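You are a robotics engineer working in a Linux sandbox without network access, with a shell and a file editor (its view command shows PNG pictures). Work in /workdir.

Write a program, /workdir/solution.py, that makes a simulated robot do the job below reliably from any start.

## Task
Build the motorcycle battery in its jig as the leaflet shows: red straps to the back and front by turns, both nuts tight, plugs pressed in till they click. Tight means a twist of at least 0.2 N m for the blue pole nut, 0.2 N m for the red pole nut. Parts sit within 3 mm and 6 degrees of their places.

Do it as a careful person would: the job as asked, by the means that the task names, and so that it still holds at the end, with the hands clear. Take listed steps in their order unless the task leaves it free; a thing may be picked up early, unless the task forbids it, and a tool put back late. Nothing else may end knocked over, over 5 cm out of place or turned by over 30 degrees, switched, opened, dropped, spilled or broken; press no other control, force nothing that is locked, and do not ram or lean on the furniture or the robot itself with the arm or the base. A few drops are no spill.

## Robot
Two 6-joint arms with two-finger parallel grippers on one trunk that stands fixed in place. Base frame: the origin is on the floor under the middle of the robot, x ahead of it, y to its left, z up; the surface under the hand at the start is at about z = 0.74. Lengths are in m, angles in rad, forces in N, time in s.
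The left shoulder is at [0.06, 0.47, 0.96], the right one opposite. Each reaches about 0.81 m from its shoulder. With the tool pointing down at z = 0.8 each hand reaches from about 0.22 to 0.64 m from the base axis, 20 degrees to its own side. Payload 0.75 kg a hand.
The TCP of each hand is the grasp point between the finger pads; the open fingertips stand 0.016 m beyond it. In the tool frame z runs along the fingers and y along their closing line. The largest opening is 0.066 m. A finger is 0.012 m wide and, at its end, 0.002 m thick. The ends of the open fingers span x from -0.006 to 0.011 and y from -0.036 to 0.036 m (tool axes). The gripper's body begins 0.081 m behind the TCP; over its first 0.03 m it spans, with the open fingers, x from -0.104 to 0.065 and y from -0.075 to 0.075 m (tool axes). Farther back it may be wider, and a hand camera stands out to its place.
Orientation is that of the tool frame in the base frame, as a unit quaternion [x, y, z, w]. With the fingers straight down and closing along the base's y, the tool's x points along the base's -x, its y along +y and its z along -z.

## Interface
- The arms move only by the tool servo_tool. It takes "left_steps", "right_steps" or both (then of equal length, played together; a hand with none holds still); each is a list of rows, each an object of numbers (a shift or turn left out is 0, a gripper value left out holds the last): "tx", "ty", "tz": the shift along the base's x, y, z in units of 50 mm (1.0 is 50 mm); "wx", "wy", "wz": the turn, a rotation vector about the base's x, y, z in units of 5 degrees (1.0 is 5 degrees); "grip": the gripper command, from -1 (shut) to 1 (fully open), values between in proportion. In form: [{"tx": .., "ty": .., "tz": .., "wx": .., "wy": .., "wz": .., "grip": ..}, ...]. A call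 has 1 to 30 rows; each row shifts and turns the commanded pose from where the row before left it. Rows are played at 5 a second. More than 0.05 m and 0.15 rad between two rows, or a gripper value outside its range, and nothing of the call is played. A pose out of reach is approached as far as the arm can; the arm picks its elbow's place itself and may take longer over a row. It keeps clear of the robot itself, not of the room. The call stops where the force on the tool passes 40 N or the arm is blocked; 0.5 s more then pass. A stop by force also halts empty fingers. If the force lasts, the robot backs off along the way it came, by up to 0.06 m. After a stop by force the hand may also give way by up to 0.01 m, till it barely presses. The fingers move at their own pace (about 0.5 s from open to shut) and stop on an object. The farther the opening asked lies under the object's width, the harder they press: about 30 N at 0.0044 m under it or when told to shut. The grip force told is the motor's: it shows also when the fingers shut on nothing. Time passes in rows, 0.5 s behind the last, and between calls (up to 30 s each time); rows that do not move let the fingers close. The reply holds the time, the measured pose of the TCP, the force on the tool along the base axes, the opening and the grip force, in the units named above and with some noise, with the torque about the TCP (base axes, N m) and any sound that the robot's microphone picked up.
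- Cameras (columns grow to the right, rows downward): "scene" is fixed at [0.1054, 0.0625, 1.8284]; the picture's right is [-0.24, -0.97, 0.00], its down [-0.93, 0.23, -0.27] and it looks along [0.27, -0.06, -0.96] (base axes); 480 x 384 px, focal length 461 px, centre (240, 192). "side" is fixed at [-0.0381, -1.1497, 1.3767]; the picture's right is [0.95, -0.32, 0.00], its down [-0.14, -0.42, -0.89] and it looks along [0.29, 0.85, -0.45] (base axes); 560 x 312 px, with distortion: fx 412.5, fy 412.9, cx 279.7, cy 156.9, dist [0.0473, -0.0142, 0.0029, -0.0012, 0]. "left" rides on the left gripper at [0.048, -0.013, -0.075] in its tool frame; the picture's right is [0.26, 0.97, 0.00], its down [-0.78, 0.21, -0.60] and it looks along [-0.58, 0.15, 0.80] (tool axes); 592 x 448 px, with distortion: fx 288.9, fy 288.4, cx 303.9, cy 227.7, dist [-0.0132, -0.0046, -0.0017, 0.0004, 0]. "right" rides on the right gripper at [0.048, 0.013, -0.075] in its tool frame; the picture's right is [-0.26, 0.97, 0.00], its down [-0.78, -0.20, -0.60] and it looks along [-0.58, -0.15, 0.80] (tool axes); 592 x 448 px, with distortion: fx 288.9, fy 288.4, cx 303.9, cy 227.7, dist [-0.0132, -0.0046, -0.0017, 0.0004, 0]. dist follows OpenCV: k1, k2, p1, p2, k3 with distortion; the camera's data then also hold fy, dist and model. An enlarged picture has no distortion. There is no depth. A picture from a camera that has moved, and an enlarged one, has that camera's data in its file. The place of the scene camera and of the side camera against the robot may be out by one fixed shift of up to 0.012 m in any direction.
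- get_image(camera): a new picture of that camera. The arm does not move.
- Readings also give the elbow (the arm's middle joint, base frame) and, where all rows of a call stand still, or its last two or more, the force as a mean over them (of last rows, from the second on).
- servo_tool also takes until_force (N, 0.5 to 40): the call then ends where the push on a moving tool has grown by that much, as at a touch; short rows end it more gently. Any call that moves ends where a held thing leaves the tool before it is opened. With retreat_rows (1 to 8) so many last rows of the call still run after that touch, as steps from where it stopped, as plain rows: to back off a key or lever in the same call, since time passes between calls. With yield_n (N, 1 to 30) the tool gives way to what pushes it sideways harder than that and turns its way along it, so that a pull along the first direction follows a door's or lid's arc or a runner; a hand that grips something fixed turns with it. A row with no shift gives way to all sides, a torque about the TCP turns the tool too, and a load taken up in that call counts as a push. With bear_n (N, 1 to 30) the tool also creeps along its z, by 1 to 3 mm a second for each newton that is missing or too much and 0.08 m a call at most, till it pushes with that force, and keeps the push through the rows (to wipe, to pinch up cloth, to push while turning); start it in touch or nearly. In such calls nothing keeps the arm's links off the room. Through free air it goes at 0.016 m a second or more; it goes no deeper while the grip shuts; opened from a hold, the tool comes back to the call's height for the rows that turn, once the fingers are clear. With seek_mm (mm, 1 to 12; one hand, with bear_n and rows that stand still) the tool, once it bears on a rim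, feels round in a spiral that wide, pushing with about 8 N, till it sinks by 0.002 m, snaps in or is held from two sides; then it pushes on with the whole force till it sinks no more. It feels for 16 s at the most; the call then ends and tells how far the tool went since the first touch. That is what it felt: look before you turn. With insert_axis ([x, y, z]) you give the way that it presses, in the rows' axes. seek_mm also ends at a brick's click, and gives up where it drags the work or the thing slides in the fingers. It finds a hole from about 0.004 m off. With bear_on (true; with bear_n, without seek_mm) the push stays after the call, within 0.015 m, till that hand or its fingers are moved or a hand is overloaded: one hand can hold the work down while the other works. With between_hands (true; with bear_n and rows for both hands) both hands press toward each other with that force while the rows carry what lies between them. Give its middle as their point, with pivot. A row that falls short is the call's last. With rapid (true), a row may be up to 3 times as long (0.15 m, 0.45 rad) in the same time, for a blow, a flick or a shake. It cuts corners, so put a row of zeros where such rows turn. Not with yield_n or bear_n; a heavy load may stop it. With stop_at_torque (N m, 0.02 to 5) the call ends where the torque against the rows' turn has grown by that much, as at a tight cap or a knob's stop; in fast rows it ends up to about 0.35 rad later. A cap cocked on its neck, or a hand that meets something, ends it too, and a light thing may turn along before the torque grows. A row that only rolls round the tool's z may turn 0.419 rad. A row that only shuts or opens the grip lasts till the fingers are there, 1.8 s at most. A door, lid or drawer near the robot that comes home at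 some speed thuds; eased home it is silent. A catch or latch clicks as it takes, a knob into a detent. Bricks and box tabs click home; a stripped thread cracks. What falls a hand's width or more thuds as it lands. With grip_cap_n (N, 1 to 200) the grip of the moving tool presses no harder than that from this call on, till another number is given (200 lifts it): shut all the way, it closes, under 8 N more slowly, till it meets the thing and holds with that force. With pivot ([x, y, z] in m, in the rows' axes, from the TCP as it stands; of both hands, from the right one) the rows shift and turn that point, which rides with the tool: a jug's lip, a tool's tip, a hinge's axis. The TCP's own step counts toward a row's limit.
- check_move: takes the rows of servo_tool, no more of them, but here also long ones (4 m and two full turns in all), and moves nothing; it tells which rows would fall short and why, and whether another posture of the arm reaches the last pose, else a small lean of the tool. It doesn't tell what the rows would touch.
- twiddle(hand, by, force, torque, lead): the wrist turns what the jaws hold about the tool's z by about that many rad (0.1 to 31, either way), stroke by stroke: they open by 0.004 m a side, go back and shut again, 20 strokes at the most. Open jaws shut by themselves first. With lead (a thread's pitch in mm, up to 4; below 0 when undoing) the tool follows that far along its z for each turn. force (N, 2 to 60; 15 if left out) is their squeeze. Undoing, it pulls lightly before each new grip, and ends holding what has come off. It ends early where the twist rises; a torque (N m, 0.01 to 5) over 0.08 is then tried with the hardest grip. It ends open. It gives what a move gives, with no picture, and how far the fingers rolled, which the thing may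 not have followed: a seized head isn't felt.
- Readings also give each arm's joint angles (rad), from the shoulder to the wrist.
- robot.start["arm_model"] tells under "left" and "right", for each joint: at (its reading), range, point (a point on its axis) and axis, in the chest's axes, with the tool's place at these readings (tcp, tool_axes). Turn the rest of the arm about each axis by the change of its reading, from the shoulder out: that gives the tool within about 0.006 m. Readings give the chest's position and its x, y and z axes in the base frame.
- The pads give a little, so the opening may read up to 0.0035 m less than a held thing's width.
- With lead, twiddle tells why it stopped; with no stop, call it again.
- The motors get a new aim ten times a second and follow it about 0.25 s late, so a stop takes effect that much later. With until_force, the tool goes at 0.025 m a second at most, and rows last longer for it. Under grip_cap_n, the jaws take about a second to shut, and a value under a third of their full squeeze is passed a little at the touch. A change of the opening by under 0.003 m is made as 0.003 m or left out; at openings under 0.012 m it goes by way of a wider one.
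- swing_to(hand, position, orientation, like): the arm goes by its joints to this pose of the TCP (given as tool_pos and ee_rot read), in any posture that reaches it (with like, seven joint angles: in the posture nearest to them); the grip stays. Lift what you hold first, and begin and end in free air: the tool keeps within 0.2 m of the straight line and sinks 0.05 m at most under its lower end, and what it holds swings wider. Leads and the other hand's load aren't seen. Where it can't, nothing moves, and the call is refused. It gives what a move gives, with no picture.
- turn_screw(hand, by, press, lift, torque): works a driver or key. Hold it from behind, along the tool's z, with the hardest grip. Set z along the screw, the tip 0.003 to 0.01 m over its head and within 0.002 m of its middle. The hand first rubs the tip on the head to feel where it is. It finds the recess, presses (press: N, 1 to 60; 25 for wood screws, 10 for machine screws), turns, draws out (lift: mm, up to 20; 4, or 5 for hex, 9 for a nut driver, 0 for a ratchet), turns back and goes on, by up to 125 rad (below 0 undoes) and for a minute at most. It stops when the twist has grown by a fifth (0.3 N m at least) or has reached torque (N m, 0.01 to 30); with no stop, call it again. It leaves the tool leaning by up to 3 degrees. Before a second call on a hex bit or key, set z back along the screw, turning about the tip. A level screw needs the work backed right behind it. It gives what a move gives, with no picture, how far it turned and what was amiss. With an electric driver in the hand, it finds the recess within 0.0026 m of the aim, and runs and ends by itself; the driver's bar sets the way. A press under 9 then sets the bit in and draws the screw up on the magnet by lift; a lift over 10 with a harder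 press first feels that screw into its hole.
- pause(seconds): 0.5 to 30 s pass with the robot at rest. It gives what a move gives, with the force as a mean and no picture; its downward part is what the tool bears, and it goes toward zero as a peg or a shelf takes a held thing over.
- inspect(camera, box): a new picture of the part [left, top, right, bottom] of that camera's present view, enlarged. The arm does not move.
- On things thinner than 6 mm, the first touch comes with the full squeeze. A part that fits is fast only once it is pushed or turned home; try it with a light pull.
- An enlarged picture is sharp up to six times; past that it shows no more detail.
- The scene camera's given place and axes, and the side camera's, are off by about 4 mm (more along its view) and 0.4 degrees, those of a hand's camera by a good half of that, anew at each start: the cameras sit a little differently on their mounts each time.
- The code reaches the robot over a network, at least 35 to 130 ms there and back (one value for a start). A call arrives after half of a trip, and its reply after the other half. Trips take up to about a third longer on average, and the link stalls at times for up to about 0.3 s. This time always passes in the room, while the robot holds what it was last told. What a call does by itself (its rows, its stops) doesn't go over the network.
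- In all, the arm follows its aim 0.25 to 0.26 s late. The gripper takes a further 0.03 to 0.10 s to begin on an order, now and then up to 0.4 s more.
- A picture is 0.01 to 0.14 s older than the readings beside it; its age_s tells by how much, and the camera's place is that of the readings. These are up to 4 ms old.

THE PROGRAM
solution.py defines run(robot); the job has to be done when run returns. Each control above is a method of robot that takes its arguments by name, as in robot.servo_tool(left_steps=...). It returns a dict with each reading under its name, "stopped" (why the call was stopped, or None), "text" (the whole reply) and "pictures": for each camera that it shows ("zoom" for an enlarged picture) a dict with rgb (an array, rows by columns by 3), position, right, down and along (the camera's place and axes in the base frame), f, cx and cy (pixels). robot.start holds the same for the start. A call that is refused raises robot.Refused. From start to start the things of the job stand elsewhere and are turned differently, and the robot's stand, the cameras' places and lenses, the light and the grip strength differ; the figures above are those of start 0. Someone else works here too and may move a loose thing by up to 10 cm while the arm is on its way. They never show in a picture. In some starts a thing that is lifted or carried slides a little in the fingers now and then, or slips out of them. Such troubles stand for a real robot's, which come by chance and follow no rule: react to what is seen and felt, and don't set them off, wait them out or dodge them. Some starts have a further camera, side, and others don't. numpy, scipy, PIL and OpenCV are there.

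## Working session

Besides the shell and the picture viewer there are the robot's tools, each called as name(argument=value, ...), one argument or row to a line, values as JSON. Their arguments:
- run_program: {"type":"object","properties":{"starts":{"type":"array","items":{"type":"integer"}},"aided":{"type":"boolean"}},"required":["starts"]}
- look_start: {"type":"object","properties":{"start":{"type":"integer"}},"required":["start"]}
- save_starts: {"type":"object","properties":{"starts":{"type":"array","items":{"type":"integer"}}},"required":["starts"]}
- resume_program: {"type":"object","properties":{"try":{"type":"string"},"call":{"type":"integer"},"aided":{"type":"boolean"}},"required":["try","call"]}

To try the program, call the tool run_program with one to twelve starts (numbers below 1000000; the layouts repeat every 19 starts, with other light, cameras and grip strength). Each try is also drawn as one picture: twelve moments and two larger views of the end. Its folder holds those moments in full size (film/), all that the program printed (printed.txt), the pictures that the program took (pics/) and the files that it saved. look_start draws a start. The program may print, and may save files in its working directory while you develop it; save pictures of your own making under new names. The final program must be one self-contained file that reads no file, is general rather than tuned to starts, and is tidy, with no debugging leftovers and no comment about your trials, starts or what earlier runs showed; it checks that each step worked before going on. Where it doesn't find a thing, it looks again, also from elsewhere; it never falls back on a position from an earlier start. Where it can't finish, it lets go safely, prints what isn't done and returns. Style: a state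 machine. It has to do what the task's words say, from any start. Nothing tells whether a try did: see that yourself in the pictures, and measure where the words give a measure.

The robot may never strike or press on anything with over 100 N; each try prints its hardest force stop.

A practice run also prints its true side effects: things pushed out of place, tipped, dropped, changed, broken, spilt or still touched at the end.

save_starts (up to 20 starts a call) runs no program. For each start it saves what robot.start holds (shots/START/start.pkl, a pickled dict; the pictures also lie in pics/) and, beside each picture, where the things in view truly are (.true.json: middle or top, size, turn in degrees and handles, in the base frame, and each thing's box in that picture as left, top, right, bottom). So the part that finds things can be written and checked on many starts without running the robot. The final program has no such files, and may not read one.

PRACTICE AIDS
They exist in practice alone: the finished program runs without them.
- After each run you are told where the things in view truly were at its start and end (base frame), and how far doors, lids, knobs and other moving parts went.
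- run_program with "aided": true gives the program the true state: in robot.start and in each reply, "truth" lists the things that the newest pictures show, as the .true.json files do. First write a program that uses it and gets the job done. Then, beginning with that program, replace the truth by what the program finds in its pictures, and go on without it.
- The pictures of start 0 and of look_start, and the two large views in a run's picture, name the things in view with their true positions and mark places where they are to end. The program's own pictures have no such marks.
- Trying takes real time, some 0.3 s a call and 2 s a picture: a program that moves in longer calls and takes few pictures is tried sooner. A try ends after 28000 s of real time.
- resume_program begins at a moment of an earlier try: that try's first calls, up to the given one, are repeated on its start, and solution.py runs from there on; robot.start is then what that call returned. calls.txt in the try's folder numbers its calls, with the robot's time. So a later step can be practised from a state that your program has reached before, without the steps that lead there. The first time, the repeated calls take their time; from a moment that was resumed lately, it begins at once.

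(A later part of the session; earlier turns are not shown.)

run_program(
  starts=[108,109,110,111,112,113,114,115],
)

```text
start 108: the program ran to its end; ended at 1511 s after 844 calls; force stops 0; side effects: none; picture: runs/046_start108/film.png
truly, at the start (base frame, m): minus end group middle [0.44, 0.302, 0.816], turned -90.0 degrees; small plate group middle [0.44, 0.41, 0.8], turned -90.0 degrees; small plate group middle [0.44, 0.23, 0.8], turned -90.0 degrees; small plate group middle [0.44, 0.338, 0.8], turned -90.0 degrees; small plate group middle [0.44, 0.266, 0.8], turned -90.0 degrees; plus end group middle [0.44, 0.374, 0.816], turned 90.0 degrees; small battery cover middle [0.523, -0.19, 0.758], turned 12.0 degrees; post seal middle [0.333, 0.102, 0.744], turned 25.0 degrees; terminal bush middle [0.552, -0.078, 0.744], turned 162.0 degrees; post seal middle [0.628, -0.092, 0.744], turned 17.0 degrees; terminal bush middle [0.362, 0.026, 0.744], turned -92.0 degrees; blue pole nut middle [0.345, -0.244, 0.747], turned -94.0 degrees; red pole nut middle [0.519, -0.281, 0.747], turned 78.0 degrees; filler plug middle [0.344, -0.313, 0.759], turned -90.0 degrees; filler plug middle [0.38, -0.313, 0.759], turned -90.0 degrees; filler plug middle [0.416, -0.313, 0.759], turned -90.0 degrees
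truly, at the end (base frame, m): minus end group middle [0.46, 0.098, 0.823], turned -91.0 degrees; small plate group middle [0.461, 0.028, 0.806], turned 90.0 degrees; small plate group middle [0.461, 0.051, 0.806], turned -90.0 degrees; small plate group middle [0.46, 0.075, 0.806], turned 90.0 degrees; small plate group middle [0.46, 0.006, 0.806], turned -90.0 degrees; plus end group middle [0.46, -0.017, 0.823], turned 89.0 degrees; small battery cover middle [0.461, 0.041, 0.86], turned -90.0 degrees; post seal middle [0.441, 0.098, 0.87], turned 64.0 degrees; terminal bush middle [0.441, -0.016, 0.878], turned 121.0 degrees; post seal middle [0.441, -0.017, 0.87], turned 4.0 degrees; terminal bush middle [0.441, 0.098, 0.878], turned -59.0 degrees; blue pole nut middle [0.441, 0.098, 0.89], turned -42.0 degrees; red pole nut middle [0.441, -0.017, 0.89], turned -61.0 degrees; filler plug middle [0.482, 0.006, 0.879], turned 30.0 degrees; filler plug middle [0.482, 0.075, 0.879], turned -135.0 degrees; filler plug middle [0.482, -0.017, 0.879], turned -14.0 degrees
The battery is built.

start 109: the program ran to its end; ended at 2455 s after 1186 calls; force stops 0; side effects: none; picture: runs/046_start109/film.png
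truly, at the start (base frame, m): minus end group middle [0.49, 0.402, 0.816], turned -90.0 degrees; small plate group middle [0.49, 0.51, 0.8], turned -90.0 degrees; small plate group middle [0.49, 0.33, 0.8], turned -90.0 degrees; small plate group middle [0.49, 0.438, 0.8], turned -90.0 degrees; small plate group middle [0.49, 0.366, 0.8], turned -90.0 degrees; plus end group middle [0.49, 0.474, 0.816], turned 90.0 degrees; small battery cover middle [0.604, -0.181, 0.758], turned 179.0 degrees; post seal middle [0.405, 0.036, 0.744], turned 22.0 degrees; terminal bush middle [0.609, -0.325, 0.744], turned 76.0 degrees; post seal middle [0.468, -0.318, 0.744], turned -81.0 degrees; terminal bush middle [0.403, 0.216, 0.744], turned -83.0 degrees; blue pole nut middle [0.343, -0.045, 0.747], turned -100.0 degrees; red pole nut middle [0.444, -0.031, 0.747], turned -111.0 degrees; filler plug middle [0.394, -0.213, 0.759], turned -90.0 degrees; filler plug middle [0.43, -0.213, 0.759], turned -90.0 degrees; filler plug middle [0.466, -0.213, 0.759], turned -90.0 degrees
truly, at the end (base frame, m): minus end group middle [0.511, 0.196, 0.823], turned -91.0 degrees; small plate group middle [0.511, 0.128, 0.806], turned 90.0 degrees; small plate group middle [0.511, 0.151, 0.806], turned -90.0 degrees; small plate group middle [0.511, 0.174, 0.806], turned 90.0 degrees; small plate group middle [0.51, 0.105, 0.806], turned -90.0 degrees; plus end group middle [0.51, 0.081, 0.823], turned 89.0 degrees; small battery cover middle [0.511, 0.139, 0.86], turned -90.0 degrees; post seal middle [0.491, 0.196, 0.87], turned 20.0 degrees; terminal bush middle [0.491, 0.081, 0.878], turned 40.0 degrees; post seal middle [0.491, 0.081, 0.87], turned -109.0 degrees; terminal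 bush middle [0.491, 0.196, 0.878], turned -71.0 degrees; blue pole nut middle [0.492, 0.197, 0.89], turned -46.0 degrees; red pole nut middle [0.491, 0.081, 0.89], turned -106.0 degrees; filler plug middle [0.532, 0.127, 0.879], turned 179.0 degrees; filler plug middle [0.532, 0.104, 0.879], turned 40.0 degrees; filler plug middle [0.532, 0.081, 0.879], turned -122.0 degrees
plate group in cell 5: the part slipped from the fingers
cover: the fingers slipped off
cover: the part slipped from the fingers
bush on the plus post: no way to move the part
bush on the plus post: the part is not where it was
bush on the plus post: the part is not where it was
bush on the plus post: no such part is in sight
bush on the plus post: the part is not where it was
bush on the plus post: the part is not where it was
plug in cell 1: the part had to be pushed from where it lay
The battery is built.

start 110: the program ran to its end; ended at 1463 s after 797 calls; force stops 0; side effects: none; picture: runs/046_start110/film.png
truly, at the start (base frame, m): minus end group middle [0.39, 0.202, 0.816], turned -90.0 degrees; small plate group middle [0.39, 0.31, 0.8], turned -90.0 degrees; small plate group middle [0.39, 0.13, 0.8], turned -90.0 degrees; small plate group middle [0.39, 0.238, 0.8], turned -90.0 degrees; small plate group middle [0.39, 0.166, 0.8], turned -90.0 degrees; plus end group middle [0.39, 0.274, 0.816], turned 90.0 degrees; small battery cover middle [0.473, -0.251, 0.758], turned 52.0 degrees; post seal middle [0.227, -0.182, 0.744], turned 164.0 degrees; terminal bush middle [0.676, -0.345, 0.744], turned 126.0 degrees; post seal middle [0.611, -0.371, 0.744], turned 140.0 degrees; terminal bush middle [0.286, -0.198, 0.744], turned -169.0 degrees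; blue pole nut middle [0.362, -0.22, 0.747], turned -62.0 degrees; red pole nut middle [0.297, -0.289, 0.747], turned -64.0 degrees; filler plug middle [0.294, -0.413, 0.759], turned -90.0 degrees; filler plug middle [0.33, -0.413, 0.759], turned -90.0 degrees; filler plug middle [0.366, -0.413, 0.759], turned -90.0 degrees
truly, at the end (base frame, m): minus end group middle [0.41, -0.003, 0.823], turned -91.0 degrees; small plate group middle [0.411, -0.071, 0.806], turned 90.0 degrees; small plate group middle [0.411, -0.048, 0.806], turned -90.0 degrees; small plate group middle [0.411, -0.094, 0.806], turned -90.0 degrees; small plate group middle [0.411, -0.026, 0.806], turned 89.0 degrees; plus end group middle [0.409, -0.118, 0.823], turned 89.0 degrees; small battery cover middle [0.41, -0.06, 0.86], turned -91.0 degrees; post seal middle [0.391, -0.003, 0.87], turned 3.0 degrees; terminal bush middle [0.39, -0.118, 0.878], turned 150.0 degrees; post seal middle [0.39, -0.118, 0.87], turned 93.0 degrees; terminal bush middle [0.391, -0.003, 0.878], turned 95.0 degrees; blue pole nut middle [0.391, -0.002, 0.89], turned -147.0 degrees; red pole nut middle [0.39, -0.118, 0.89], turned 90.0 degrees; filler plug middle [0.432, -0.048, 0.879], turned -135.0 degrees; filler plug middle [0.432, -0.025, 0.879], turned -166.0 degrees; filler plug middle [0.432, -0.002, 0.879], turned 30.0 degrees
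seal on the plus post: the fingers missed the part
seal on the plus post: the part is not where it was
The battery is built.

start 111: the program ran to its end; ended at 1693 s after 955 calls; force stops 0; side effects: none; picture: runs/046_start111/film.png
truly, at the start (base frame, m): minus end group middle [0.49, 0.302, 0.816], turned -90.0 degrees; small plate group middle [0.49, 0.41, 0.8], turned -90.0 degrees; small plate group middle [0.49, 0.23, 0.8], turned -90.0 degrees; small plate group middle [0.49, 0.338, 0.8], turned -90.0 degrees; small plate group middle [0.49, 0.266, 0.8], turned -90.0 degrees; plus end group middle [0.49, 0.374, 0.816], turned 90.0 degrees; small battery cover middle [0.621, -0.268, 0.758], turned -39.0 degrees; post seal middle [0.329, -0.329, 0.744], turned 55.0 degrees; terminal bush middle [0.316, -0.223, 0.744], turned 68.0 degrees; post seal middle [0.626, -0.423, 0.744], turned 2.0 degrees; terminal bush middle [0.627, -0.054, 0.744], turned -59.0 degrees; blue pole nut middle [0.463, -0.185, 0.747], turned -40.0 degrees; red pole nut middle [0.536, -0.143, 0.747], turned -82.0 degrees; filler plug middle [0.394, -0.313, 0.759], turned -90.0 degrees; filler plug middle [0.43, -0.313, 0.759], turned -90.0 degrees; filler plug middle [0.358, -0.224, 0.749], turned 12.0 degrees
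truly, at the end (base frame, m): minus end group middle [0.511, 0.097, 0.823], turned -91.0 degrees; small plate group middle [0.51, 0.029, 0.806], turned 91.0 degrees; small plate group middle [0.511, 0.051, 0.806], turned -90.0 degrees; small plate group middle [0.51, 0.006, 0.806], turned -90.0 degrees; small plate group middle [0.511, 0.075, 0.806], turned 90.0 degrees; plus end group middle [0.511, -0.018, 0.823], turned 89.0 degrees; small battery cover middle [0.511, 0.04, 0.86], turned -90.0 degrees; post seal middle [0.493, 0.098, 0.87], turned 162.0 degrees; terminal bush middle [0.492, 0.098, 0.878], turned -153.0 degrees; post seal middle [0.492, -0.017, 0.87], turned 93.0 degrees; terminal bush middle [0.492, -0.017, 0.878], turned -102.0 degrees; blue pole nut middle [0.492, 0.097, 0.89], turned 59.0 degrees; red pole nut middle [0.492, -0.017, 0.89], turned -69.0 degrees; filler plug middle [0.532, 0.005, 0.879], turned -104.0 degrees; filler plug middle [0.532, -0.018, 0.879], turned -15.0 degrees; filler plug middle [0.532, 0.097, 0.879], turned 81.0 degrees
plug in cell 2: the part is not home
The battery is built.

start 112: the program ran to its end; ended at 1820 s after 950 calls; force stops 0; side effects: none; picture: runs/046_start112/film.png
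truly, at the start (base frame, m): minus end group middle [0.44, 0.402, 0.816], turned -90.0 degrees; small plate group middle [0.44, 0.51, 0.8], turned -90.0 degrees; small plate group middle [0.44, 0.33, 0.8], turned -90.0 degrees; small plate group middle [0.44, 0.438, 0.8], turned -90.0 degrees; small plate group middle [0.44, 0.366, 0.8], turned -90.0 degrees; plus end group middle [0.44, 0.474, 0.816], turned 90.0 degrees; small battery cover middle [0.533, -0.164, 0.758], turned 75.0 degrees; post seal middle [0.365, -0.118, 0.744], turned -14.0 degrees; terminal bush middle [0.446, -0.056, 0.744], turned 171.0 degrees; post seal middle [0.298, -0.152, 0.744], turned 116.0 degrees; terminal bush middle [0.576, 0.071, 0.744], turned 1.0 degrees; blue pole nut middle [0.38, -0.065, 0.747], turned -97.0 degrees; red pole nut middle [0.428, -0.153, 0.747], turned -87.0 degrees; filler plug middle [0.344, -0.213, 0.759], turned -90.0 degrees; filler plug middle [0.38, -0.213, 0.759], turned -90.0 degrees; filler plug middle [0.416, -0.213, 0.759], turned -90.0 degrees
truly, at the end (base frame, m): minus end group middle [0.46, 0.198, 0.823], turned -90.0 degrees; small plate group middle [0.459, 0.129, 0.806], turned 90.0 degrees; small plate group middle [0.46, 0.152, 0.806], turned -89.0 degrees; small plate group middle [0.459, 0.176, 0.806], turned 90.0 degrees; small plate group middle [0.459, 0.106, 0.806], turned -90.0 degrees; plus end group middle [0.46, 0.082, 0.823], turned 89.0 degrees; small battery cover middle [0.46, 0.14, 0.86], turned -90.0 degrees; post seal middle [0.441, 0.198, 0.87], turned -134.0 degrees; terminal bush middle [0.44, 0.198, 0.878], turned 67.0 degrees; post seal middle [0.441, 0.083, 0.87], turned -131.0 degrees; blue pole nut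 middle [0.441, 0.198, 0.89], turned 119.0 degrees; red pole nut middle [0.441, 0.083, 0.89], turned 122.0 degrees; filler plug middle [0.482, 0.106, 0.879], turned -151.0 degrees; filler plug middle [0.481, 0.129, 0.88], turned 6.0 degrees; filler plug middle [0.482, 0.083, 0.879], turned 72.0 degrees; filler plug middle [0.481, 0.198, 0.879], turned 120.0 degrees
blue nut on the minus post: the fingers missed the part
blue nut on the minus post: the part is not where it was
The battery is built.

start 113: the program ran to its end; ended at 1782 s after 943 calls; force stops 0; side effects: none; picture: runs/046_start113/film.png
truly, at the start (base frame, m): minus end group middle [0.44, 0.352, 0.816], turned -90.0 degrees; small plate group middle [0.44, 0.46, 0.8], turned -90.0 degrees; small plate group middle [0.44, 0.28, 0.8], turned -90.0 degrees; small plate group middle [0.44, 0.388, 0.8], turned -90.0 degrees; small plate group middle [0.44, 0.316, 0.8], turned -90.0 degrees; plus end group middle [0.44, 0.424, 0.816], turned 90.0 degrees; small battery cover middle [0.545, -0.109, 0.758], turned 138.0 degrees; post seal middle [0.385, -0.168, 0.744], turned 113.0 degrees; terminal bush middle [0.564, -0.252, 0.744], turned -101.0 degrees; post seal middle [0.61, 0.078, 0.744], turned 27.0 degrees; terminal bush middle [0.301, -0.318, 0.744], turned 109.0 degrees; blue pole nut middle [0.321, -0.08, 0.747], turned -76.0 degrees; red pole nut middle [0.32, -0.184, 0.747], turned -82.0 degrees; filler plug middle [0.344, -0.263, 0.759], turned -90.0 degrees; filler plug middle [0.38, -0.263, 0.759], turned -90.0 degrees; filler plug middle [0.416, -0.263, 0.759], turned -90.0 degrees
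truly, at the end (base frame, m): minus end group middle [0.459, 0.149, 0.823], turned -90.0 degrees; small plate group middle [0.461, 0.079, 0.806], turned 90.0 degrees; small plate group middle [0.46, 0.102, 0.806], turned -90.0 degrees; small plate group middle [0.461, 0.125, 0.806], turned 90.0 degrees; small plate group middle [0.46, 0.057, 0.806], turned -90.0 degrees; plus end group middle [0.459, 0.033, 0.823], turned 90.0 degrees; small battery cover middle [0.46, 0.091, 0.86], turned -90.0 degrees; post seal middle [0.44, 0.034, 0.87], turned -128.0 degrees; terminal bush middle [0.441, 0.149, 0.878], turned -100.0 degrees; post seal middle [0.44, 0.149, 0.87], turned 81.0 degrees; terminal bush middle [0.44, 0.034, 0.878], turned -138.0 degrees; blue pole nut middle [0.44, 0.149, 0.89], turned 168.0 degrees; red pole nut middle [0.44, 0.033, 0.89], turned -166.0 degrees; filler plug middle [0.481, 0.08, 0.879], turned 46.0 degrees; filler plug middle [0.481, 0.057, 0.879], turned 1.0 degrees; filler plug middle [0.481, 0.034, 0.879], turned 120.0 degrees
minus end group in cell 1: the part slipped from the fingers
minus end group in cell 1: the part slipped from the fingers
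minus end group in cell 1: the part slipped from the fingers
minus end group in cell 1: the part slipped from the fingers
plug in cell 3: the part is not home
The battery is built.

start 114: the program ran to its end; ended at 1450 s after 762 calls; force stops 0; side effects: none; picture: runs/046_start114/film.png
truly, at the start (base frame, m): minus end group middle [0.39, 0.302, 0.816], turned -90.0 degrees; small plate group middle [0.39, 0.41, 0.8], turned -90.0 degrees; small plate group middle [0.39, 0.23, 0.8], turned -90.0 degrees; small plate group middle [0.39, 0.338, 0.8], turned -90.0 degrees; small plate group middle [0.39, 0.266, 0.8], turned -90.0 degrees; plus end group middle [0.39, 0.374, 0.816], turned 90.0 degrees; small battery cover middle [0.424, -0.155, 0.758], turned -174.0 degrees; post seal middle [0.257, 0.112, 0.744], turned -129.0 degrees; terminal bush middle [0.246, -0.205, 0.744], turned 84.0 degrees; post seal middle [0.337, -0.44, 0.744], turned 69.0 degrees; terminal bush middle [0.519, 0.029, 0.744], turned -179.0 degrees; blue pole nut middle [0.377, -0.248, 0.747], turned 30.0 degrees; red pole nut middle [0.305, -0.234, 0.747], turned -73.0 degrees; filler plug middle [0.294, -0.313, 0.759], turned -90.0 degrees; filler plug middle [0.33, -0.313, 0.759], turned -90.0 degrees; filler plug middle [0.366, -0.313, 0.759], turned -90.0 degrees
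truly, at the end (base frame, m): minus end group middle [0.411, 0.098, 0.823], turned -90.0 degrees; small plate group middle [0.41, 0.03, 0.806], turned 90.0 degrees; small plate group middle [0.411, 0.052, 0.806], turned -90.0 degrees; small plate group middle [0.411, 0.075, 0.806], turned 91.0 degrees; small plate group middle [0.41, 0.006, 0.806], turned -89.0 degrees; plus end group middle [0.411, -0.017, 0.823], turned 90.0 degrees; small battery cover middle [0.411, 0.04, 0.86], turned -90.0 degrees; post seal middle [0.392, 0.099, 0.87], turned 27.0 degrees; terminal bush middle [0.392, 0.098, 0.878], turned -8.0 degrees; post seal middle [0.392, -0.017, 0.87], turned -41.0 degrees; terminal bush middle [0.392, -0.017, 0.878], turned -101.0 degrees; blue pole nut middle [0.392, 0.099, 0.89], turned 136.0 degrees; red pole nut middle [0.392, -0.017, 0.89], turned -39.0 degrees; filler plug middle [0.432, 0.029, 0.879], turned 74.0 degrees; filler plug middle [0.432, 0.006, 0.879], turned 29.0 degrees; filler plug middle [0.432, -0.017, 0.879], turned 28.0 degrees
The battery is built.

start 115: the program ran to its end; ended at 1602 s after 834 calls; force stops 0; side effects: none; picture: runs/046_start115/film.png
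truly, at the start (base frame, m): minus end group middle [0.39, 0.402, 0.816], turned -90.0 degrees; small plate group middle [0.39, 0.51, 0.8], turned -90.0 degrees; small plate group middle [0.39, 0.33, 0.8], turned -90.0 degrees; small plate group middle [0.39, 0.438, 0.8], turned -90.0 degrees; small plate group middle [0.39, 0.366, 0.8], turned -90.0 degrees; plus end group middle [0.39, 0.474, 0.816], turned 90.0 degrees; small battery cover middle [0.44, -0.093, 0.758], turned 110.0 degrees; post seal middle [0.463, -0.219, 0.744], turned -83.0 degrees; terminal bush middle [0.35, -0.344, 0.744], turned 19.0 degrees; post seal middle [0.238, -0.145, 0.744], turned -172.0 degrees; terminal bush middle [0.31, 0.114, 0.744], turned -156.0 degrees; blue pole nut middle [0.338, -0.092, 0.747], turned -84.0 degrees; red pole nut middle [0.24, -0.031, 0.747], turned -63.0 degrees; filler plug middle [0.294, -0.213, 0.759], turned -90.0 degrees; filler plug middle [0.33, -0.213, 0.759], turned -90.0 degrees; filler plug middle [0.366, -0.213, 0.759], turned -90.0 degrees
truly, at the end (base frame, m): minus end group middle [0.411, 0.197, 0.823], turned -91.0 degrees; small plate group middle [0.41, 0.129, 0.806], turned 91.0 degrees; small plate group middle [0.41, 0.152, 0.806], turned -90.0 degrees; small plate group middle [0.41, 0.174, 0.806], turned 90.0 degrees; small plate group middle [0.41, 0.106, 0.806], turned -90.0 degrees; plus end group middle [0.41, 0.083, 0.823], turned 90.0 degrees; small battery cover middle [0.411, 0.14, 0.86], turned -90.0 degrees; post seal middle [0.391, 0.082, 0.87], turned 49.0 degrees; terminal bush middle [0.391, 0.082, 0.878], turned -47.0 degrees; post seal middle [0.392, 0.197, 0.87], turned 109.0 degrees; terminal bush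 middle [0.392, 0.197, 0.878], turned -29.0 degrees; blue pole nut middle [0.392, 0.197, 0.89], turned 161.0 degrees; red pole nut middle [0.391, 0.083, 0.89], turned -60.0 degrees; filler plug middle [0.432, 0.128, 0.879], turned -105.0 degrees; filler plug middle [0.432, 0.105, 0.879], turned 60.0 degrees; filler plug middle [0.432, 0.082, 0.879], turned 120.0 degrees
plate group in cell 3: the part slipped from the fingers
plug in cell 2: the part slipped from the fingers
The battery is built.
```

```bash
cd /workdir; cat dev/ends.py; python3 dev/ends.py 046; ls runs/046_start109/pics | wc -l; ls runs/046_start109
```

```text
"""montage of the last views of the battery in some runs"""
import sys,glob,cv2,numpy as np
rows=[]
for d in sorted(sum((glob.glob('/workdir/runs/'+a+'*') for a in sys.argv[1:]),[])):
    P=sorted(glob.glob(d+'/pics/*.png'),key=lambda p:int(p.split('/')[-1].split('_')[0]))
    ims=[cv2.resize(cv2.imread(p),(330,250),interpolation=cv2.INTER_AREA) for p in P[-2:]]
    cv2.putText(ims[0],d.split('/')[-1],(4,18),0,0.6,(0,0,0),4); cv2.putText(ims[0],d.split('/')[-1],(4,18),0,0.6,(0,255,255),1)
    rows.append(np.hstack(ims))
while len(rows)%2: rows.append(rows[0]*0)
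cv2.imwrite('/workdir/pics/s.png',np.vstack([np.hstack(rows[i:i+2]) for i in range(0,len(rows),2)]))
682
calls.txt
film
film.png
pics
printed.txt
solution.py
```

View /workdir/pics/s.png

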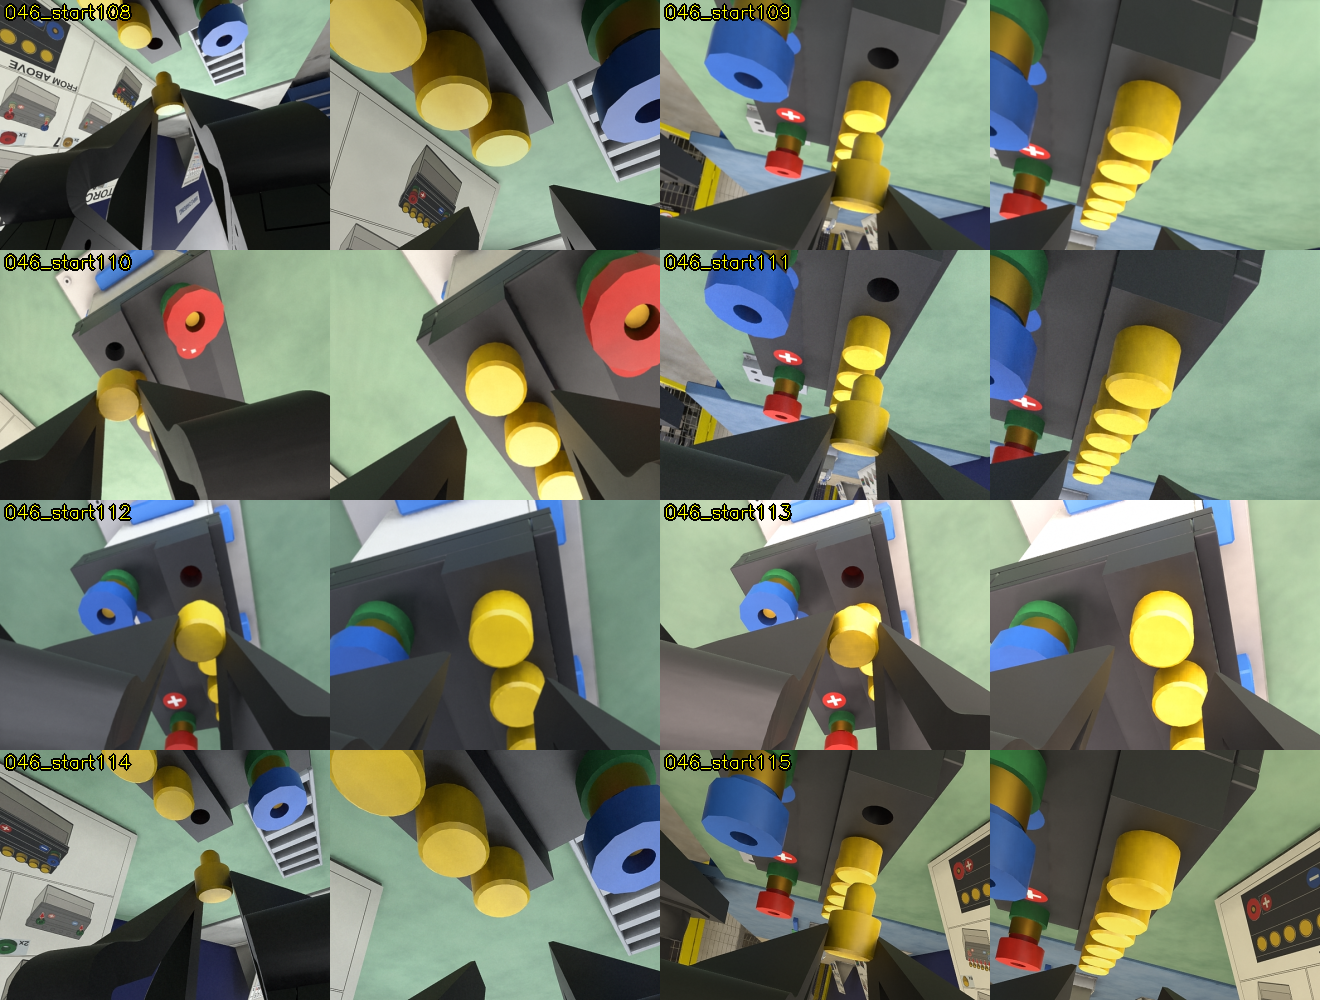

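View /workdir/runs/046_start109/film.png

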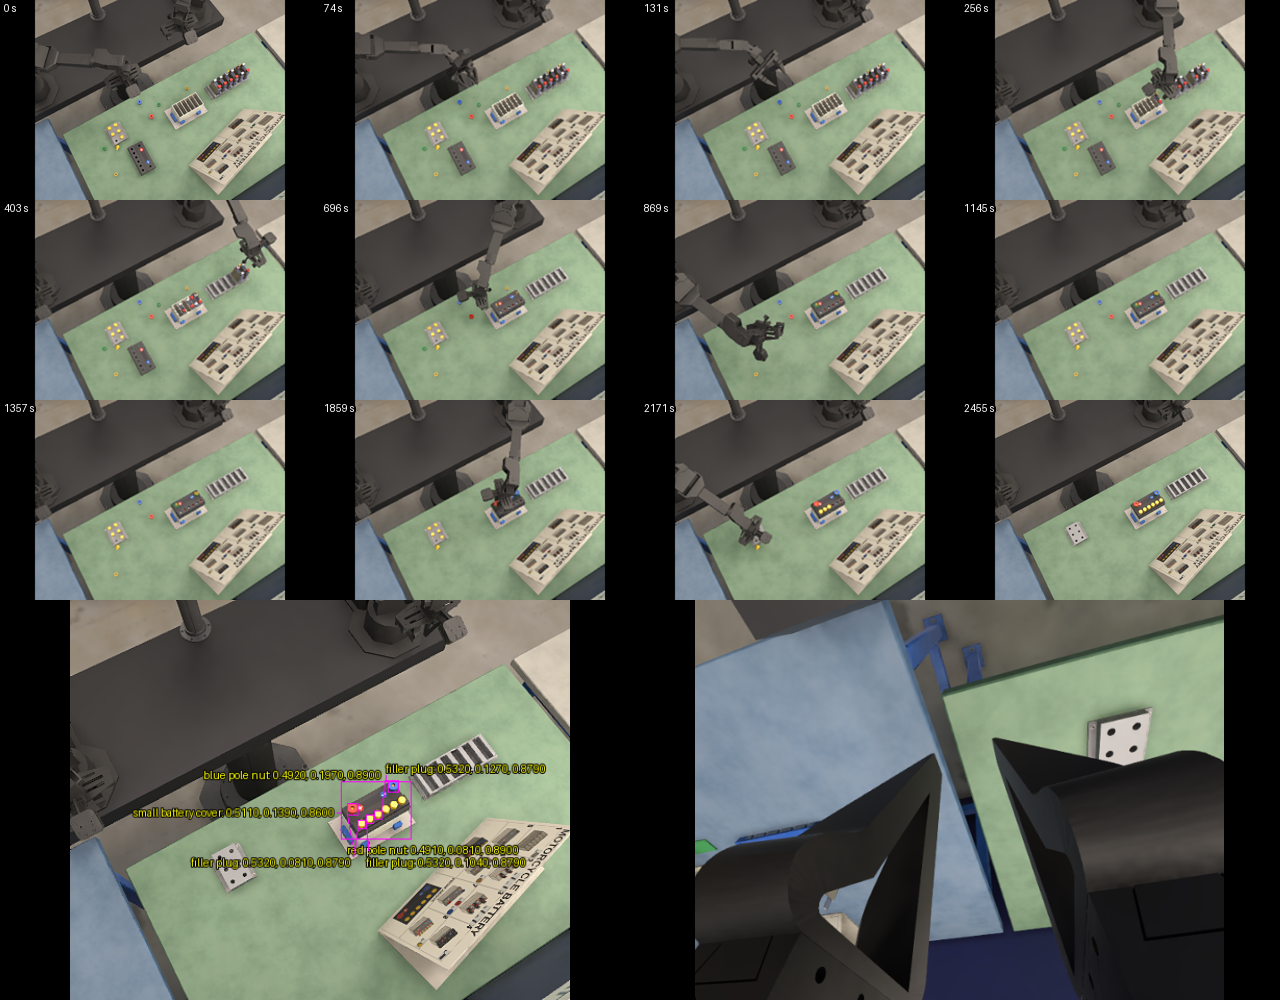

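```bash
cd /workdir && cat src/s5_look.py; cat dev/pm.py; sed -n '1,5p;600,604p' runs/046_start109/calls.txt | cut -c1-200
```

```text
# ---------------------------------------------------------------- looking

# How odd a way of lying is: the evidence that it needs to outweigh the usual one.
AS_SUPPLIED, FALLEN, PROPPED = 0, 2, 5


class SceneCamera:
    def __init__(self, robot):
        self.robot, self.name = robot, 'scene'

    def camera(self):
        return told_pose(self.robot.start['pictures']['scene'])


def look(eye, points=None):
    """A picture from a hand or the scene camera, enlarged to these points if any are given."""
    whole = View(eye.robot.start['pictures'][eye.name], eye.camera())
    if points is not None:
        u = np.clip(whole.pixels(np.reshape(points, (-1, 3))), 0, whole.size)
        half = whole.size / 2 * max(1 / 5, ((np.ptp(u, axis=0) + 24) / whole.size).max())
    if points is None or half[0] > 0.4 * whole.size[0]:
        picture = eye.robot.get_image(camera=eye.name)['pictures'][eye.name]
    else:
        middle = np.clip((u.min(0) + u.max(0)) / 2, half, whole.size - half)
        corners = [int(round(v)) for v in (*(middle - half), *(middle + half))]
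        picture = eye.robot.inspect(camera=eye.name, box=corners)['pictures']['zoom']
    view = View(picture, eye.camera())
    if isinstance(eye, Arm):
        view.blockers.append((hand_shadow(eye.opening), eye.tool(), 1.2 * MM))
    return view


def around(shape, pose, spare):
    """Points that span a shape with some room to spare."""
    points = apply(pose, shape.rows[:, :3])
    return np.concatenate([points + spare * np.array(side) for side in itertools.product((-1, 1), repeat=3)])


def seen_from(arm, pose):
    """Covariance, in a thing's own axes, of where it shows given the doubt about the camera."""
    return carried(inverse(pose) @ frame(arm.camera()[:3, 3]), arm.camera_covariance())


def resting(kind, pose, level, height, tilt, turn):
    """Covariance, in its own axes, of a part's pose from the doubts in mm and degrees along the world's."""
    return carried(frame(kind.middle, pose[:3, :3].T),
                   spread(np.array([level, level, height]) * MM, np.array([tilt, tilt, turn]) * DEG))


def refind(view, part, reach):
    """Fits a part near its pose. It is taken to lie as it did unless it clearly rests on something else."""
    poses = [part.pose @ shift for shift in part.kind.repeats]
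    flat, propped = (view.search(part.shape, poses, resting(part.kind, part.pose, 6, height, tilt, 6), reach)
                     for height, tilt in ((1.2, 0.7), (6, 6)))
    ray = view.camera[:3, 3] - apply(propped.pose, part.kind.middle)
    sunk = max(TABLE - apply(propped.pose, part.kind.cloud)[:, 2].min(), 0)
    propped = propped._replace(pose=moved(propped.pose, ray / ray[2] * sunk))
    change = difference(propped.pose, flat.pose)
    if abs(change[2]) < 4 * MM and np.linalg.norm(change[3:5]) < 3 * DEG:
        return max(flat, propped, key=lambda fit: fit.evidence)._replace(pose=flat.pose)
    return propped._replace(evidence=propped.evidence - 3) if propped.score > flat.score + 0.1 else flat


def sort_group(view, part, kinds=GROUPS):
    """Settles which of the groups a part is, by its post, and where its red strap is; tells whether it was right."""
    covariance = resting(part.kind, part.pose, 1, 1, 1, 1)

    def merit(kind, half_turns):
        pose = part.pose @ frame(R=rot_z(half_turns * np.pi))
        fit = view.fit(Part(kind, None, part.supplied).shape, pose, covariance, pose)
        return fit.evidence + 4 * (kind is part.kind and not half_turns)

    was = part.kind
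    part.kind, half_turns = max(itertools.product(kinds, (0, 1)), key=lambda choice: merit(*choice))
    part.pose = part.pose @ frame(R=rot_z(half_turns * np.pi))
    return part.kind is was and not half_turns


def on_table(xs, ys, yaws):
    return [frame((x, y, TABLE), rot_z(yaw * DEG)) for x, y, yaw in itertools.product(xs, ys, yaws)]


def find_case(scene):
    level = spread((0.05, 0.05, 0.0005), (0.002, 0.002, 0.1))
    poses = on_table(np.arange(0.33, 0.7, 0.08), np.arange(-0.24, 0.33, 0.08), range(-24, 25, 8))
    rough = look(scene).search(CASE, poses, level, 0.05, count=8)
    return look(scene, around(CASE, rough.pose, 0.03)).search(CASE, [rough.pose], level, 0.03, count=6)


def find_leaflet(eye, case):
    view = look(eye)
    view.blockers.append((CASE, case, 0))
    x, y = case[:2, 3]
    poses = on_table(x + np.arange(0.12, 0.35, 0.07), y + np.arange(-0.21, 0.22, 0.07), range(-27, 28, 3))
    return view.search(LEAFLET, poses, spread((0.05, 0.05, 0.002), (0.002, 0.01, 0.05)), 0.045, count=8)


def find_fingers(arm):
    """Measures how the camera sits on the hand from the fingertips in its picture; gives a score too."""
    shape, tool = hand_shape(arm.opening), arm.camera() @ inverse(arm.mount)
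    view = look(arm, around(shape, tool, 2 * MM))
    view.blockers = []
    fit = view.search(shape, [tool], carried(frame(arm.mount[:3, 3]), spread(2.5 * MM, 0.25 * DEG)), 6 * MM)
    return fit.score, inverse(fit.pose) @ view.camera


def sight_case(arm, case, enough):
    """Looks at the case and, if it scores enough, adds what that tells about the arm to its calibration."""
    if len(arm.sightings) < 2:
        view = look(arm)
        fit = view.search(CASE, [case], seen_from(arm, case), 0.07, np.arange(-9, 10, 3) * DEG, (0.93, 1, 1.07), 6)
    else:
        view = look(arm, around(CASE, case, 0))
        fit = view.search(CASE, [case], seen_from(arm, case), 0.03 if len(arm.sightings) < 5 else 0.015, count=4)
    if fit.score > enough:
        camera = case @ inverse(fit.pose) @ view.camera
        covariance = carried(moved(case, -camera[:3, 3]), np.linalg.inv(fit.information + np.eye(6)))
        arm.sightings.append((arm.q, camera, covariance))
        arm.calibrate()


def lookouts(arm, case, aims, random):
    """Safe and easy poses of the tool in which its camera has one of the aims clear of the fingers."""
    sight = unit(np.array([-0.27, -0.1 * arm.side, 1]))
    for aim in aims:
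        eye = np.array([random.uniform(0.18, case[0, 3] + 0.08), -arm.side * random.uniform(-0.15, 0.5),
                        random.uniform(0.97, 1.12)])
        ray, level = unit(aim - eye), rot_z(random.uniform(-1.7, 1.7))[:, 1]
        if np.linalg.norm(aim - eye) < 0.48 and ray[2] < -0.5:
            R = Rotation.align_vectors([ray, level], [sight, (0, 1, 0)], weights=(1000, 1))[0].as_matrix()
            tool = frame(eye - R @ arm.lens[:3, 3], R)
            if tool[2, 3] > 0.965 and tool[0, 3] > 0.2 and tool[2, 1] ** 2 < 0.4 and arm.strain(tool) < 0.7:
                yield tool


def calibration_poses(arm, case, random):
    """Yields, one after the other, the views of the case that tell most about the arm."""
    aim = case[:3, 3] + 0.07 * UP
    poses = list(lookouts(arm, case, [aim] * 1700, random))
    senses = np.array([arm.sensitivity(arm.joints_for(tool)) for tool in poses])
    distances = np.array([np.linalg.norm(tool[:3, 3] - aim) for tool in poses])
    while poses:
        gain = np.linalg.slogdet(senses @ arm.doubt @ senses.transpose(0, 2, 1) + spread(0.6 * MM, 0.15 * DEG))[1]
        effort = [np.abs(difference(tool, arm.tool())[3:]).max() for tool in poses]
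        best = np.argmax(gain - 0.4 * np.array(effort) - distances * (20 if len(arm.sightings) < 2 else 3))
        senses, distances = np.delete(senses, best, 0), np.delete(distances, best)
        yield poses.pop(best)


def survey_poses(arms, table, near, random):
    """Yields the arm and pose that best show what has not been seen yet, most of all near a point."""
    grid = itertools.product(np.arange(-0.22, 0.33, 0.025), np.arange(-0.6, 0.6, 0.025), [0.01])
    spots = table.case[:3, 3] + list(grid)
    wanted = np.exp(-(np.linalg.norm((spots - near)[:, :2] / (0.25, 0.5), axis=1)) ** 2)
    choices, qualities = [], []
    for arm in arms:
        view = View(arm.robot.start['pictures'][arm.name])
        for tool in lookouts(arm, table.case, random.choice(spots, 2000), random):
            if tool[2, 2] < -0.75:
                view.camera = tool @ arm.lens
                view.blockers = [(hand_shadow(MAX_OPENING), tool, 2 * MM), (CASE, table.case, 0.01),
                                 (LEAFLET, table.leaflet, 0)]
                steep = unit(view.camera[:3, 3] - spots)[:, 2]
                choices.append((arm, tool))
                qualities.append(view.sees(spots, 25) * np.clip((steep - 0.6) / 0.25, 0, 1))
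    while True:
        best = np.argmax(np.dot(qualities, wanted))
        wanted *= 1 - 0.85 * qualities.pop(best)
        yield choices.pop(best)


def ways_to_lie(kind, level, in_pocket):
    """Whether it is in its holder, its pose, how much that may be off in height and tilt, and how odd it is."""
    if in_pocket:
        yield True, frame((0, 0, TABLE + kind.holder.height)), 1, 0.5, AS_SUPPLIED
    for height in {TABLE, level}:
        for rest in kind.rests[in_pocket:]:
            fallen = tilt_of(rest) or kind.holder or height > TABLE
            yield False, raised(rest, height), 1, 0.5, FALLEN if fallen else AS_SUPPLIED
        for rest in kind.leanings:
            yield False, raised(rest, height), 4, 8, PROPPED


def explanations(view, table, pixel, colour, level, oddest):
    """For each kind and each way of lying up to its oddest, the part that best explains a patch of colour.

    With it come its fit and how odd it is.
    """
    for kind in (kind for kind in KINDS if kind.colour == colour and kind not in (MINUS, PLUS)):
        in_pocket = bool(kind.holder) and table.has_pocket(
            kind.holder, view.on_level(pixel, TABLE + kind.holder.height + kind.mark[2]), kind.mark[0])
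        for supplied, rest, height, tilt, oddness in ways_to_lie(kind, level, in_pocket):
            mark = view.on_level(pixel, apply(rest, kind.mark)[2])
            if oddness <= oddest(kind) and in_plain_view(view, mark):
                lever = np.linalg.norm((apply(rest, kind.cloud) - apply(rest, kind.mark))[:, :2], axis=1).max()
                count = 20 * np.sin(tilt_of(rest)) + 1 if kind.round else max(24, lever / MM)
                poses = [frame(mark, rot_z(yaw) @ rest[:3, :3]) @ frame(-kind.mark)
                         for yaw in np.linspace(0, 2 * np.pi, int(count), endpoint=False)]
                part = Part(kind, None, supplied)
                fit = view.search(part.shape, poses, resting(kind, rest, 6, height, tilt, 8), 7 * MM)
                part.pose = fit.pose
                yield part, fit, oddness


def in_plain_view(view, point):
    return (0.15 < point[0] < 0.85 and abs(point[1]) < 0.7 and unit(view.camera[:3, 3] - point)[2] > 0.45
            and view.sees(point[None] + 3 * MM * np.r_[np.eye(3)[:2], -np.eye(3)[:2]], 8).all())


def scan(eye, table, missing, count):
    """Adds the missing parts that show from here to the table.

    The more views there have been before, the poorer the fits and the odder the poses that it admits.
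    """
    def oddest(kind):
        if table.pockets is None and count < 7:
            return AS_SUPPLIED
        sought = any(other in missing() for other in (GROUPS if kind is PLAIN else [kind]))
        return PROPPED if kind.round or sought and count > 1 and merit > CLEAR else FALLEN

    view = look(eye)
    fingers, relief = view.blockers, table.ledges()
    size = 0.018 * view.focal[0] / (view.camera[2, 3] - TABLE)
    for colour in (RED, GREEN, BLUE, YELLOW):
        faint = 0
        for pixel, merit in view.patches(colour, size, table.coloured(colour)):
            if faint == 3 or not any(kind.colour == colour for kind in missing()):
                break
            level = relief.level(view, pixel)
            if not table.explains(view, pixel, colour, level):
                view.blockers = fingers + table.blockers()
                rivals = list(explanations(view, table, pixel, colour, level, oddest))
                faint += bool(rivals) and merit < CLEAR
                if rivals := [rival for rival in rivals if rival[1].score > 0.3]:
                    examine(eye, table, rivals, missing(), 0.01 * count)


def examine(eye, table, rivals, missing, leniency):
    """Looks closely at what may be one of some rival parts, and adds the likeliest to the table if it fits well."""
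    def doubt(rival):
        part, fit, oddness = rival
        return oddness + 6 * (part.kind.round and part.kind not in missing) - fit.evidence

    first = min(rivals, key=doubt)[0]
    view = look(eye, around(first.shape, first.pose, 0.04 if first.kind is PLAIN else 0.012))
    view.blockers += table.blockers()
    part, fit, oddness = min(((part, refind(view, part, 4 * MM), oddness)
                              for part, _, oddness in sorted(rivals, key=doubt)[:10]), key=doubt)
    part.pose = fit.pose
    if part.kind is PLAIN:
        kinds = [kind for kind in GROUPS if kind in missing]
        posts = apply(part.pose, [(x, 0, POST_TOP) for x in (-STRAP_X, STRAP_X)])
        if not kinds or len(kinds) > 1 and not view.sees(posts).all():
            return
        sort_group(view, part, kinds)
    sure = part.kind.sure + 0.02 * oddness * part.kind.round - leniency
    if fit.score > sure and fit.evidence > 12 and part.kind in missing and table.has_room_for(part):
        table.parts.append(part)
"""montage of a run's own pictures a..b"""
import sys,glob,cv2,numpy as np,json
run,a,b=sys.argv[1],int(sys.argv[2]),int(sys.argv[3]); cols=int(sys.argv[4]) if len(sys.argv)>4 else 5
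num=lambda p:int(p.split('/')[-1].split('_')[0])
P=[p for p in sorted(glob.glob(f'/workdir/runs/{run}/pics/*.png'),key=num) if a<=num(p)<=b]
w=1400//cols; ims=[cv2.resize(cv2.imread(p),(w,w*448//592),interpolation=cv2.INTER_AREA) for p in P]
for im,p in zip(ims,P): cv2.putText(im,p.split('/')[-1][:-4],(4,18),0,0.6,(0,0,0),4); cv2.putText(im,p.split('/')[-1][:-4],(4,18),0,0.6,(0,255,255),1)
while len(ims)%cols: ims.append(ims[0]*0)
cv2.imwrite('/workdir/pics/s.png',np.vstack([np.hstack(ims[i:i+cols]) for i in range(0,len(ims),cols)]))
1 2.5 s servo_tool
2 5.7 s servo_tool
3 5.8 s get_image
4 6.4 s inspect
5 6.5 s get_image
600 1264.5 s servo_tool
601 1264.5 s get_image
602 1266.6 s inspect
603 1269.4 s inspect
604 1273.5 s servo_tool
```

```bash
cd /workdir && python3 - <<'E'
import re,glob
L=[l.split() for l in open('runs/046_start109/calls.txt') if l[0].isdigit()]
pics=sorted(glob.glob('runs/046_start109/pics/*.png'),key=lambda p:int(p.split('/')[-1].split('_')[0]))
n=0; out=[]; run=[]
print(len(pics),pics[:6])
k=0
for l in L:
    if l[3] in('get_image','inspect'): k+=1
    if 800<float(l[1])<1450: out.append((l[0],l[1],l[3][0],k))
s='';last=None
for c,t,w,k in out:
    if w=='s' and last=='s': s+='.'
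    elif w=='s': s+=' | %s@%s s'%(c,t)
    else: s+=' %s%d'%(w,k)
    last=w
print(s)
E
```

```text
341 ['runs/046_start109/pics/000_scene.png', 'runs/046_start109/pics/000_left.png', 'runs/046_start109/pics/000_right.png', 'runs/046_start109/pics/000_side.png', 'runs/046_start109/pics/004_scene.png', 'runs/046_start109/pics/005_zoom.png']
 | 435@800.2 s.. i121 | 439@822.1 s... g122 i123 i124 i125 | 447@844.5 s g126 i127 i128 i129 i130 | 453@862.1 s g131 i132 i133 i134 | 458@876.4 s.. g135 | 462@884.3 s. g136 i137 i138 | 467@899.3 s. g139 i140 i141 i142 | 473@916.8 s. g143 i144 i145 g146 i147 i148 i149 i150 i151 | 484@947.7 s. g152 | 487@955.3 s. g153 i154 i155 i156 | 493@972.1 s.. i157 g158 i159 i160 i161 | 501@995.0 s.. g162 i163 i164 | 507@1013.9 s g165 i166 i167 | 511@1025.7 s. g168 i169 | 515@1034.1 s. g170 i171 i172 i173 i174 | 522@1053.0 s. g175 i176 | 526@1061.2 s. g177 i178 i179 i180 i181 | 533@1084.6 s.. i182 g183 i184 i185 i186 | 541@1105.8 s.. g187 i188 | 546@1118.3 s. g189 i190 | 550@1130.0 s. g191 i192 i193 | 555@1144.6 s. g194 i195 i196 i197 | 561@1162.5 s. g198 i199 i200 | 566@1177.3 s. g201 i202 i203 i204 i205 i206 | 574@1201.2 s g207 g208 i209 i210 i211 i212 i213 | 582@1220.7 s. g214 i215 | 586@1230.9 s g216 i217 i218 i219 i220 | 592@1245.2 s. g221 | 595@1251.6 s. g222 i223 | 599@1260.9 s. g224 i225 i226 | 604@1273.5 s. g227 | 607@1281.7 s g228 i229 i230 g231 i232 i233 i234 i235 i236 g237 i238 i239 i240 i241 i242 | 623@1320.8 s g243 i244 | 626@1326.7 s g245 i246 i247 i248 i249 i250 i251 | 634@1353.3 s g252 | 636@1356.8 s. g253 i254 i255 | 641@1370.1 s. i256 g257 | 645@1380.9 s.. g258 | 649@1390.2 s g259 i260 i261 i262 i263 | 655@1410.2 s g264 i265 | 658@1417.6 s g266 | 660@1420.6 s. g267 i268 i269 i270 | 666@1438.0 s g271 i272 | 669@1444.5 s.. i273
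```

```bash
cd /workdir && python3 dev/pm.py 046_start109 440 512 7
```

```text
(no output)
```

View /workdir/pics/s.png

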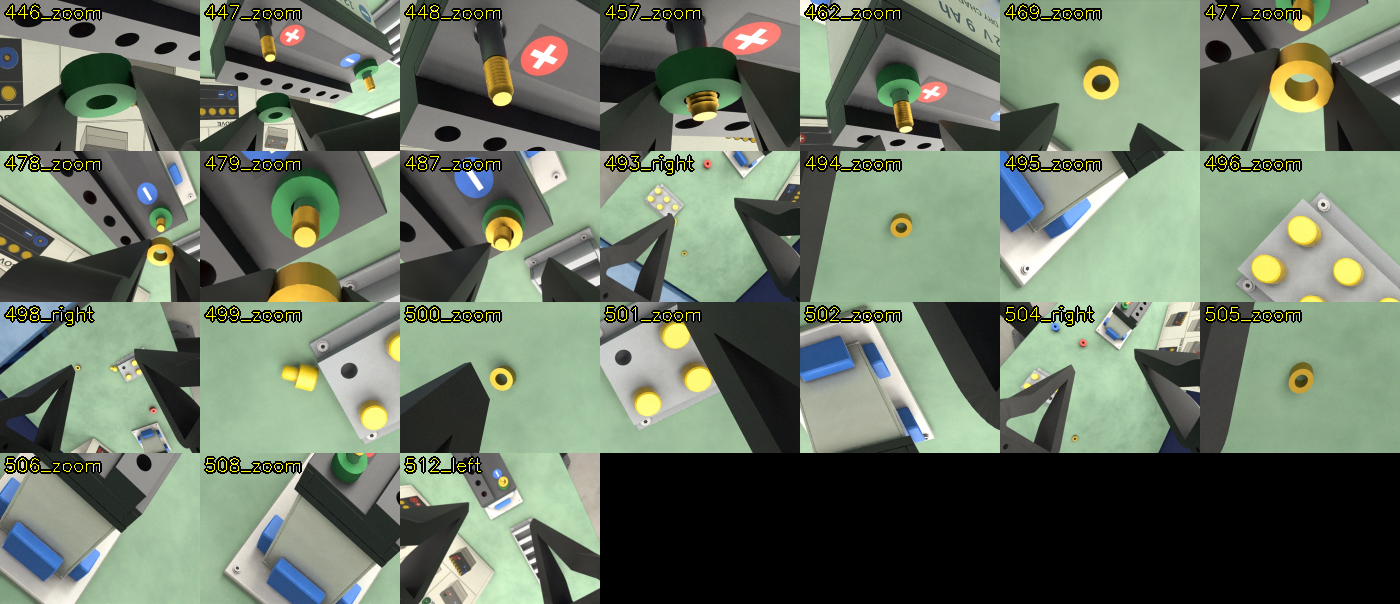

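```bash
cd /workdir && python3 dev/pm.py 046_start109 513 640 10
```

```text
(no output)
```

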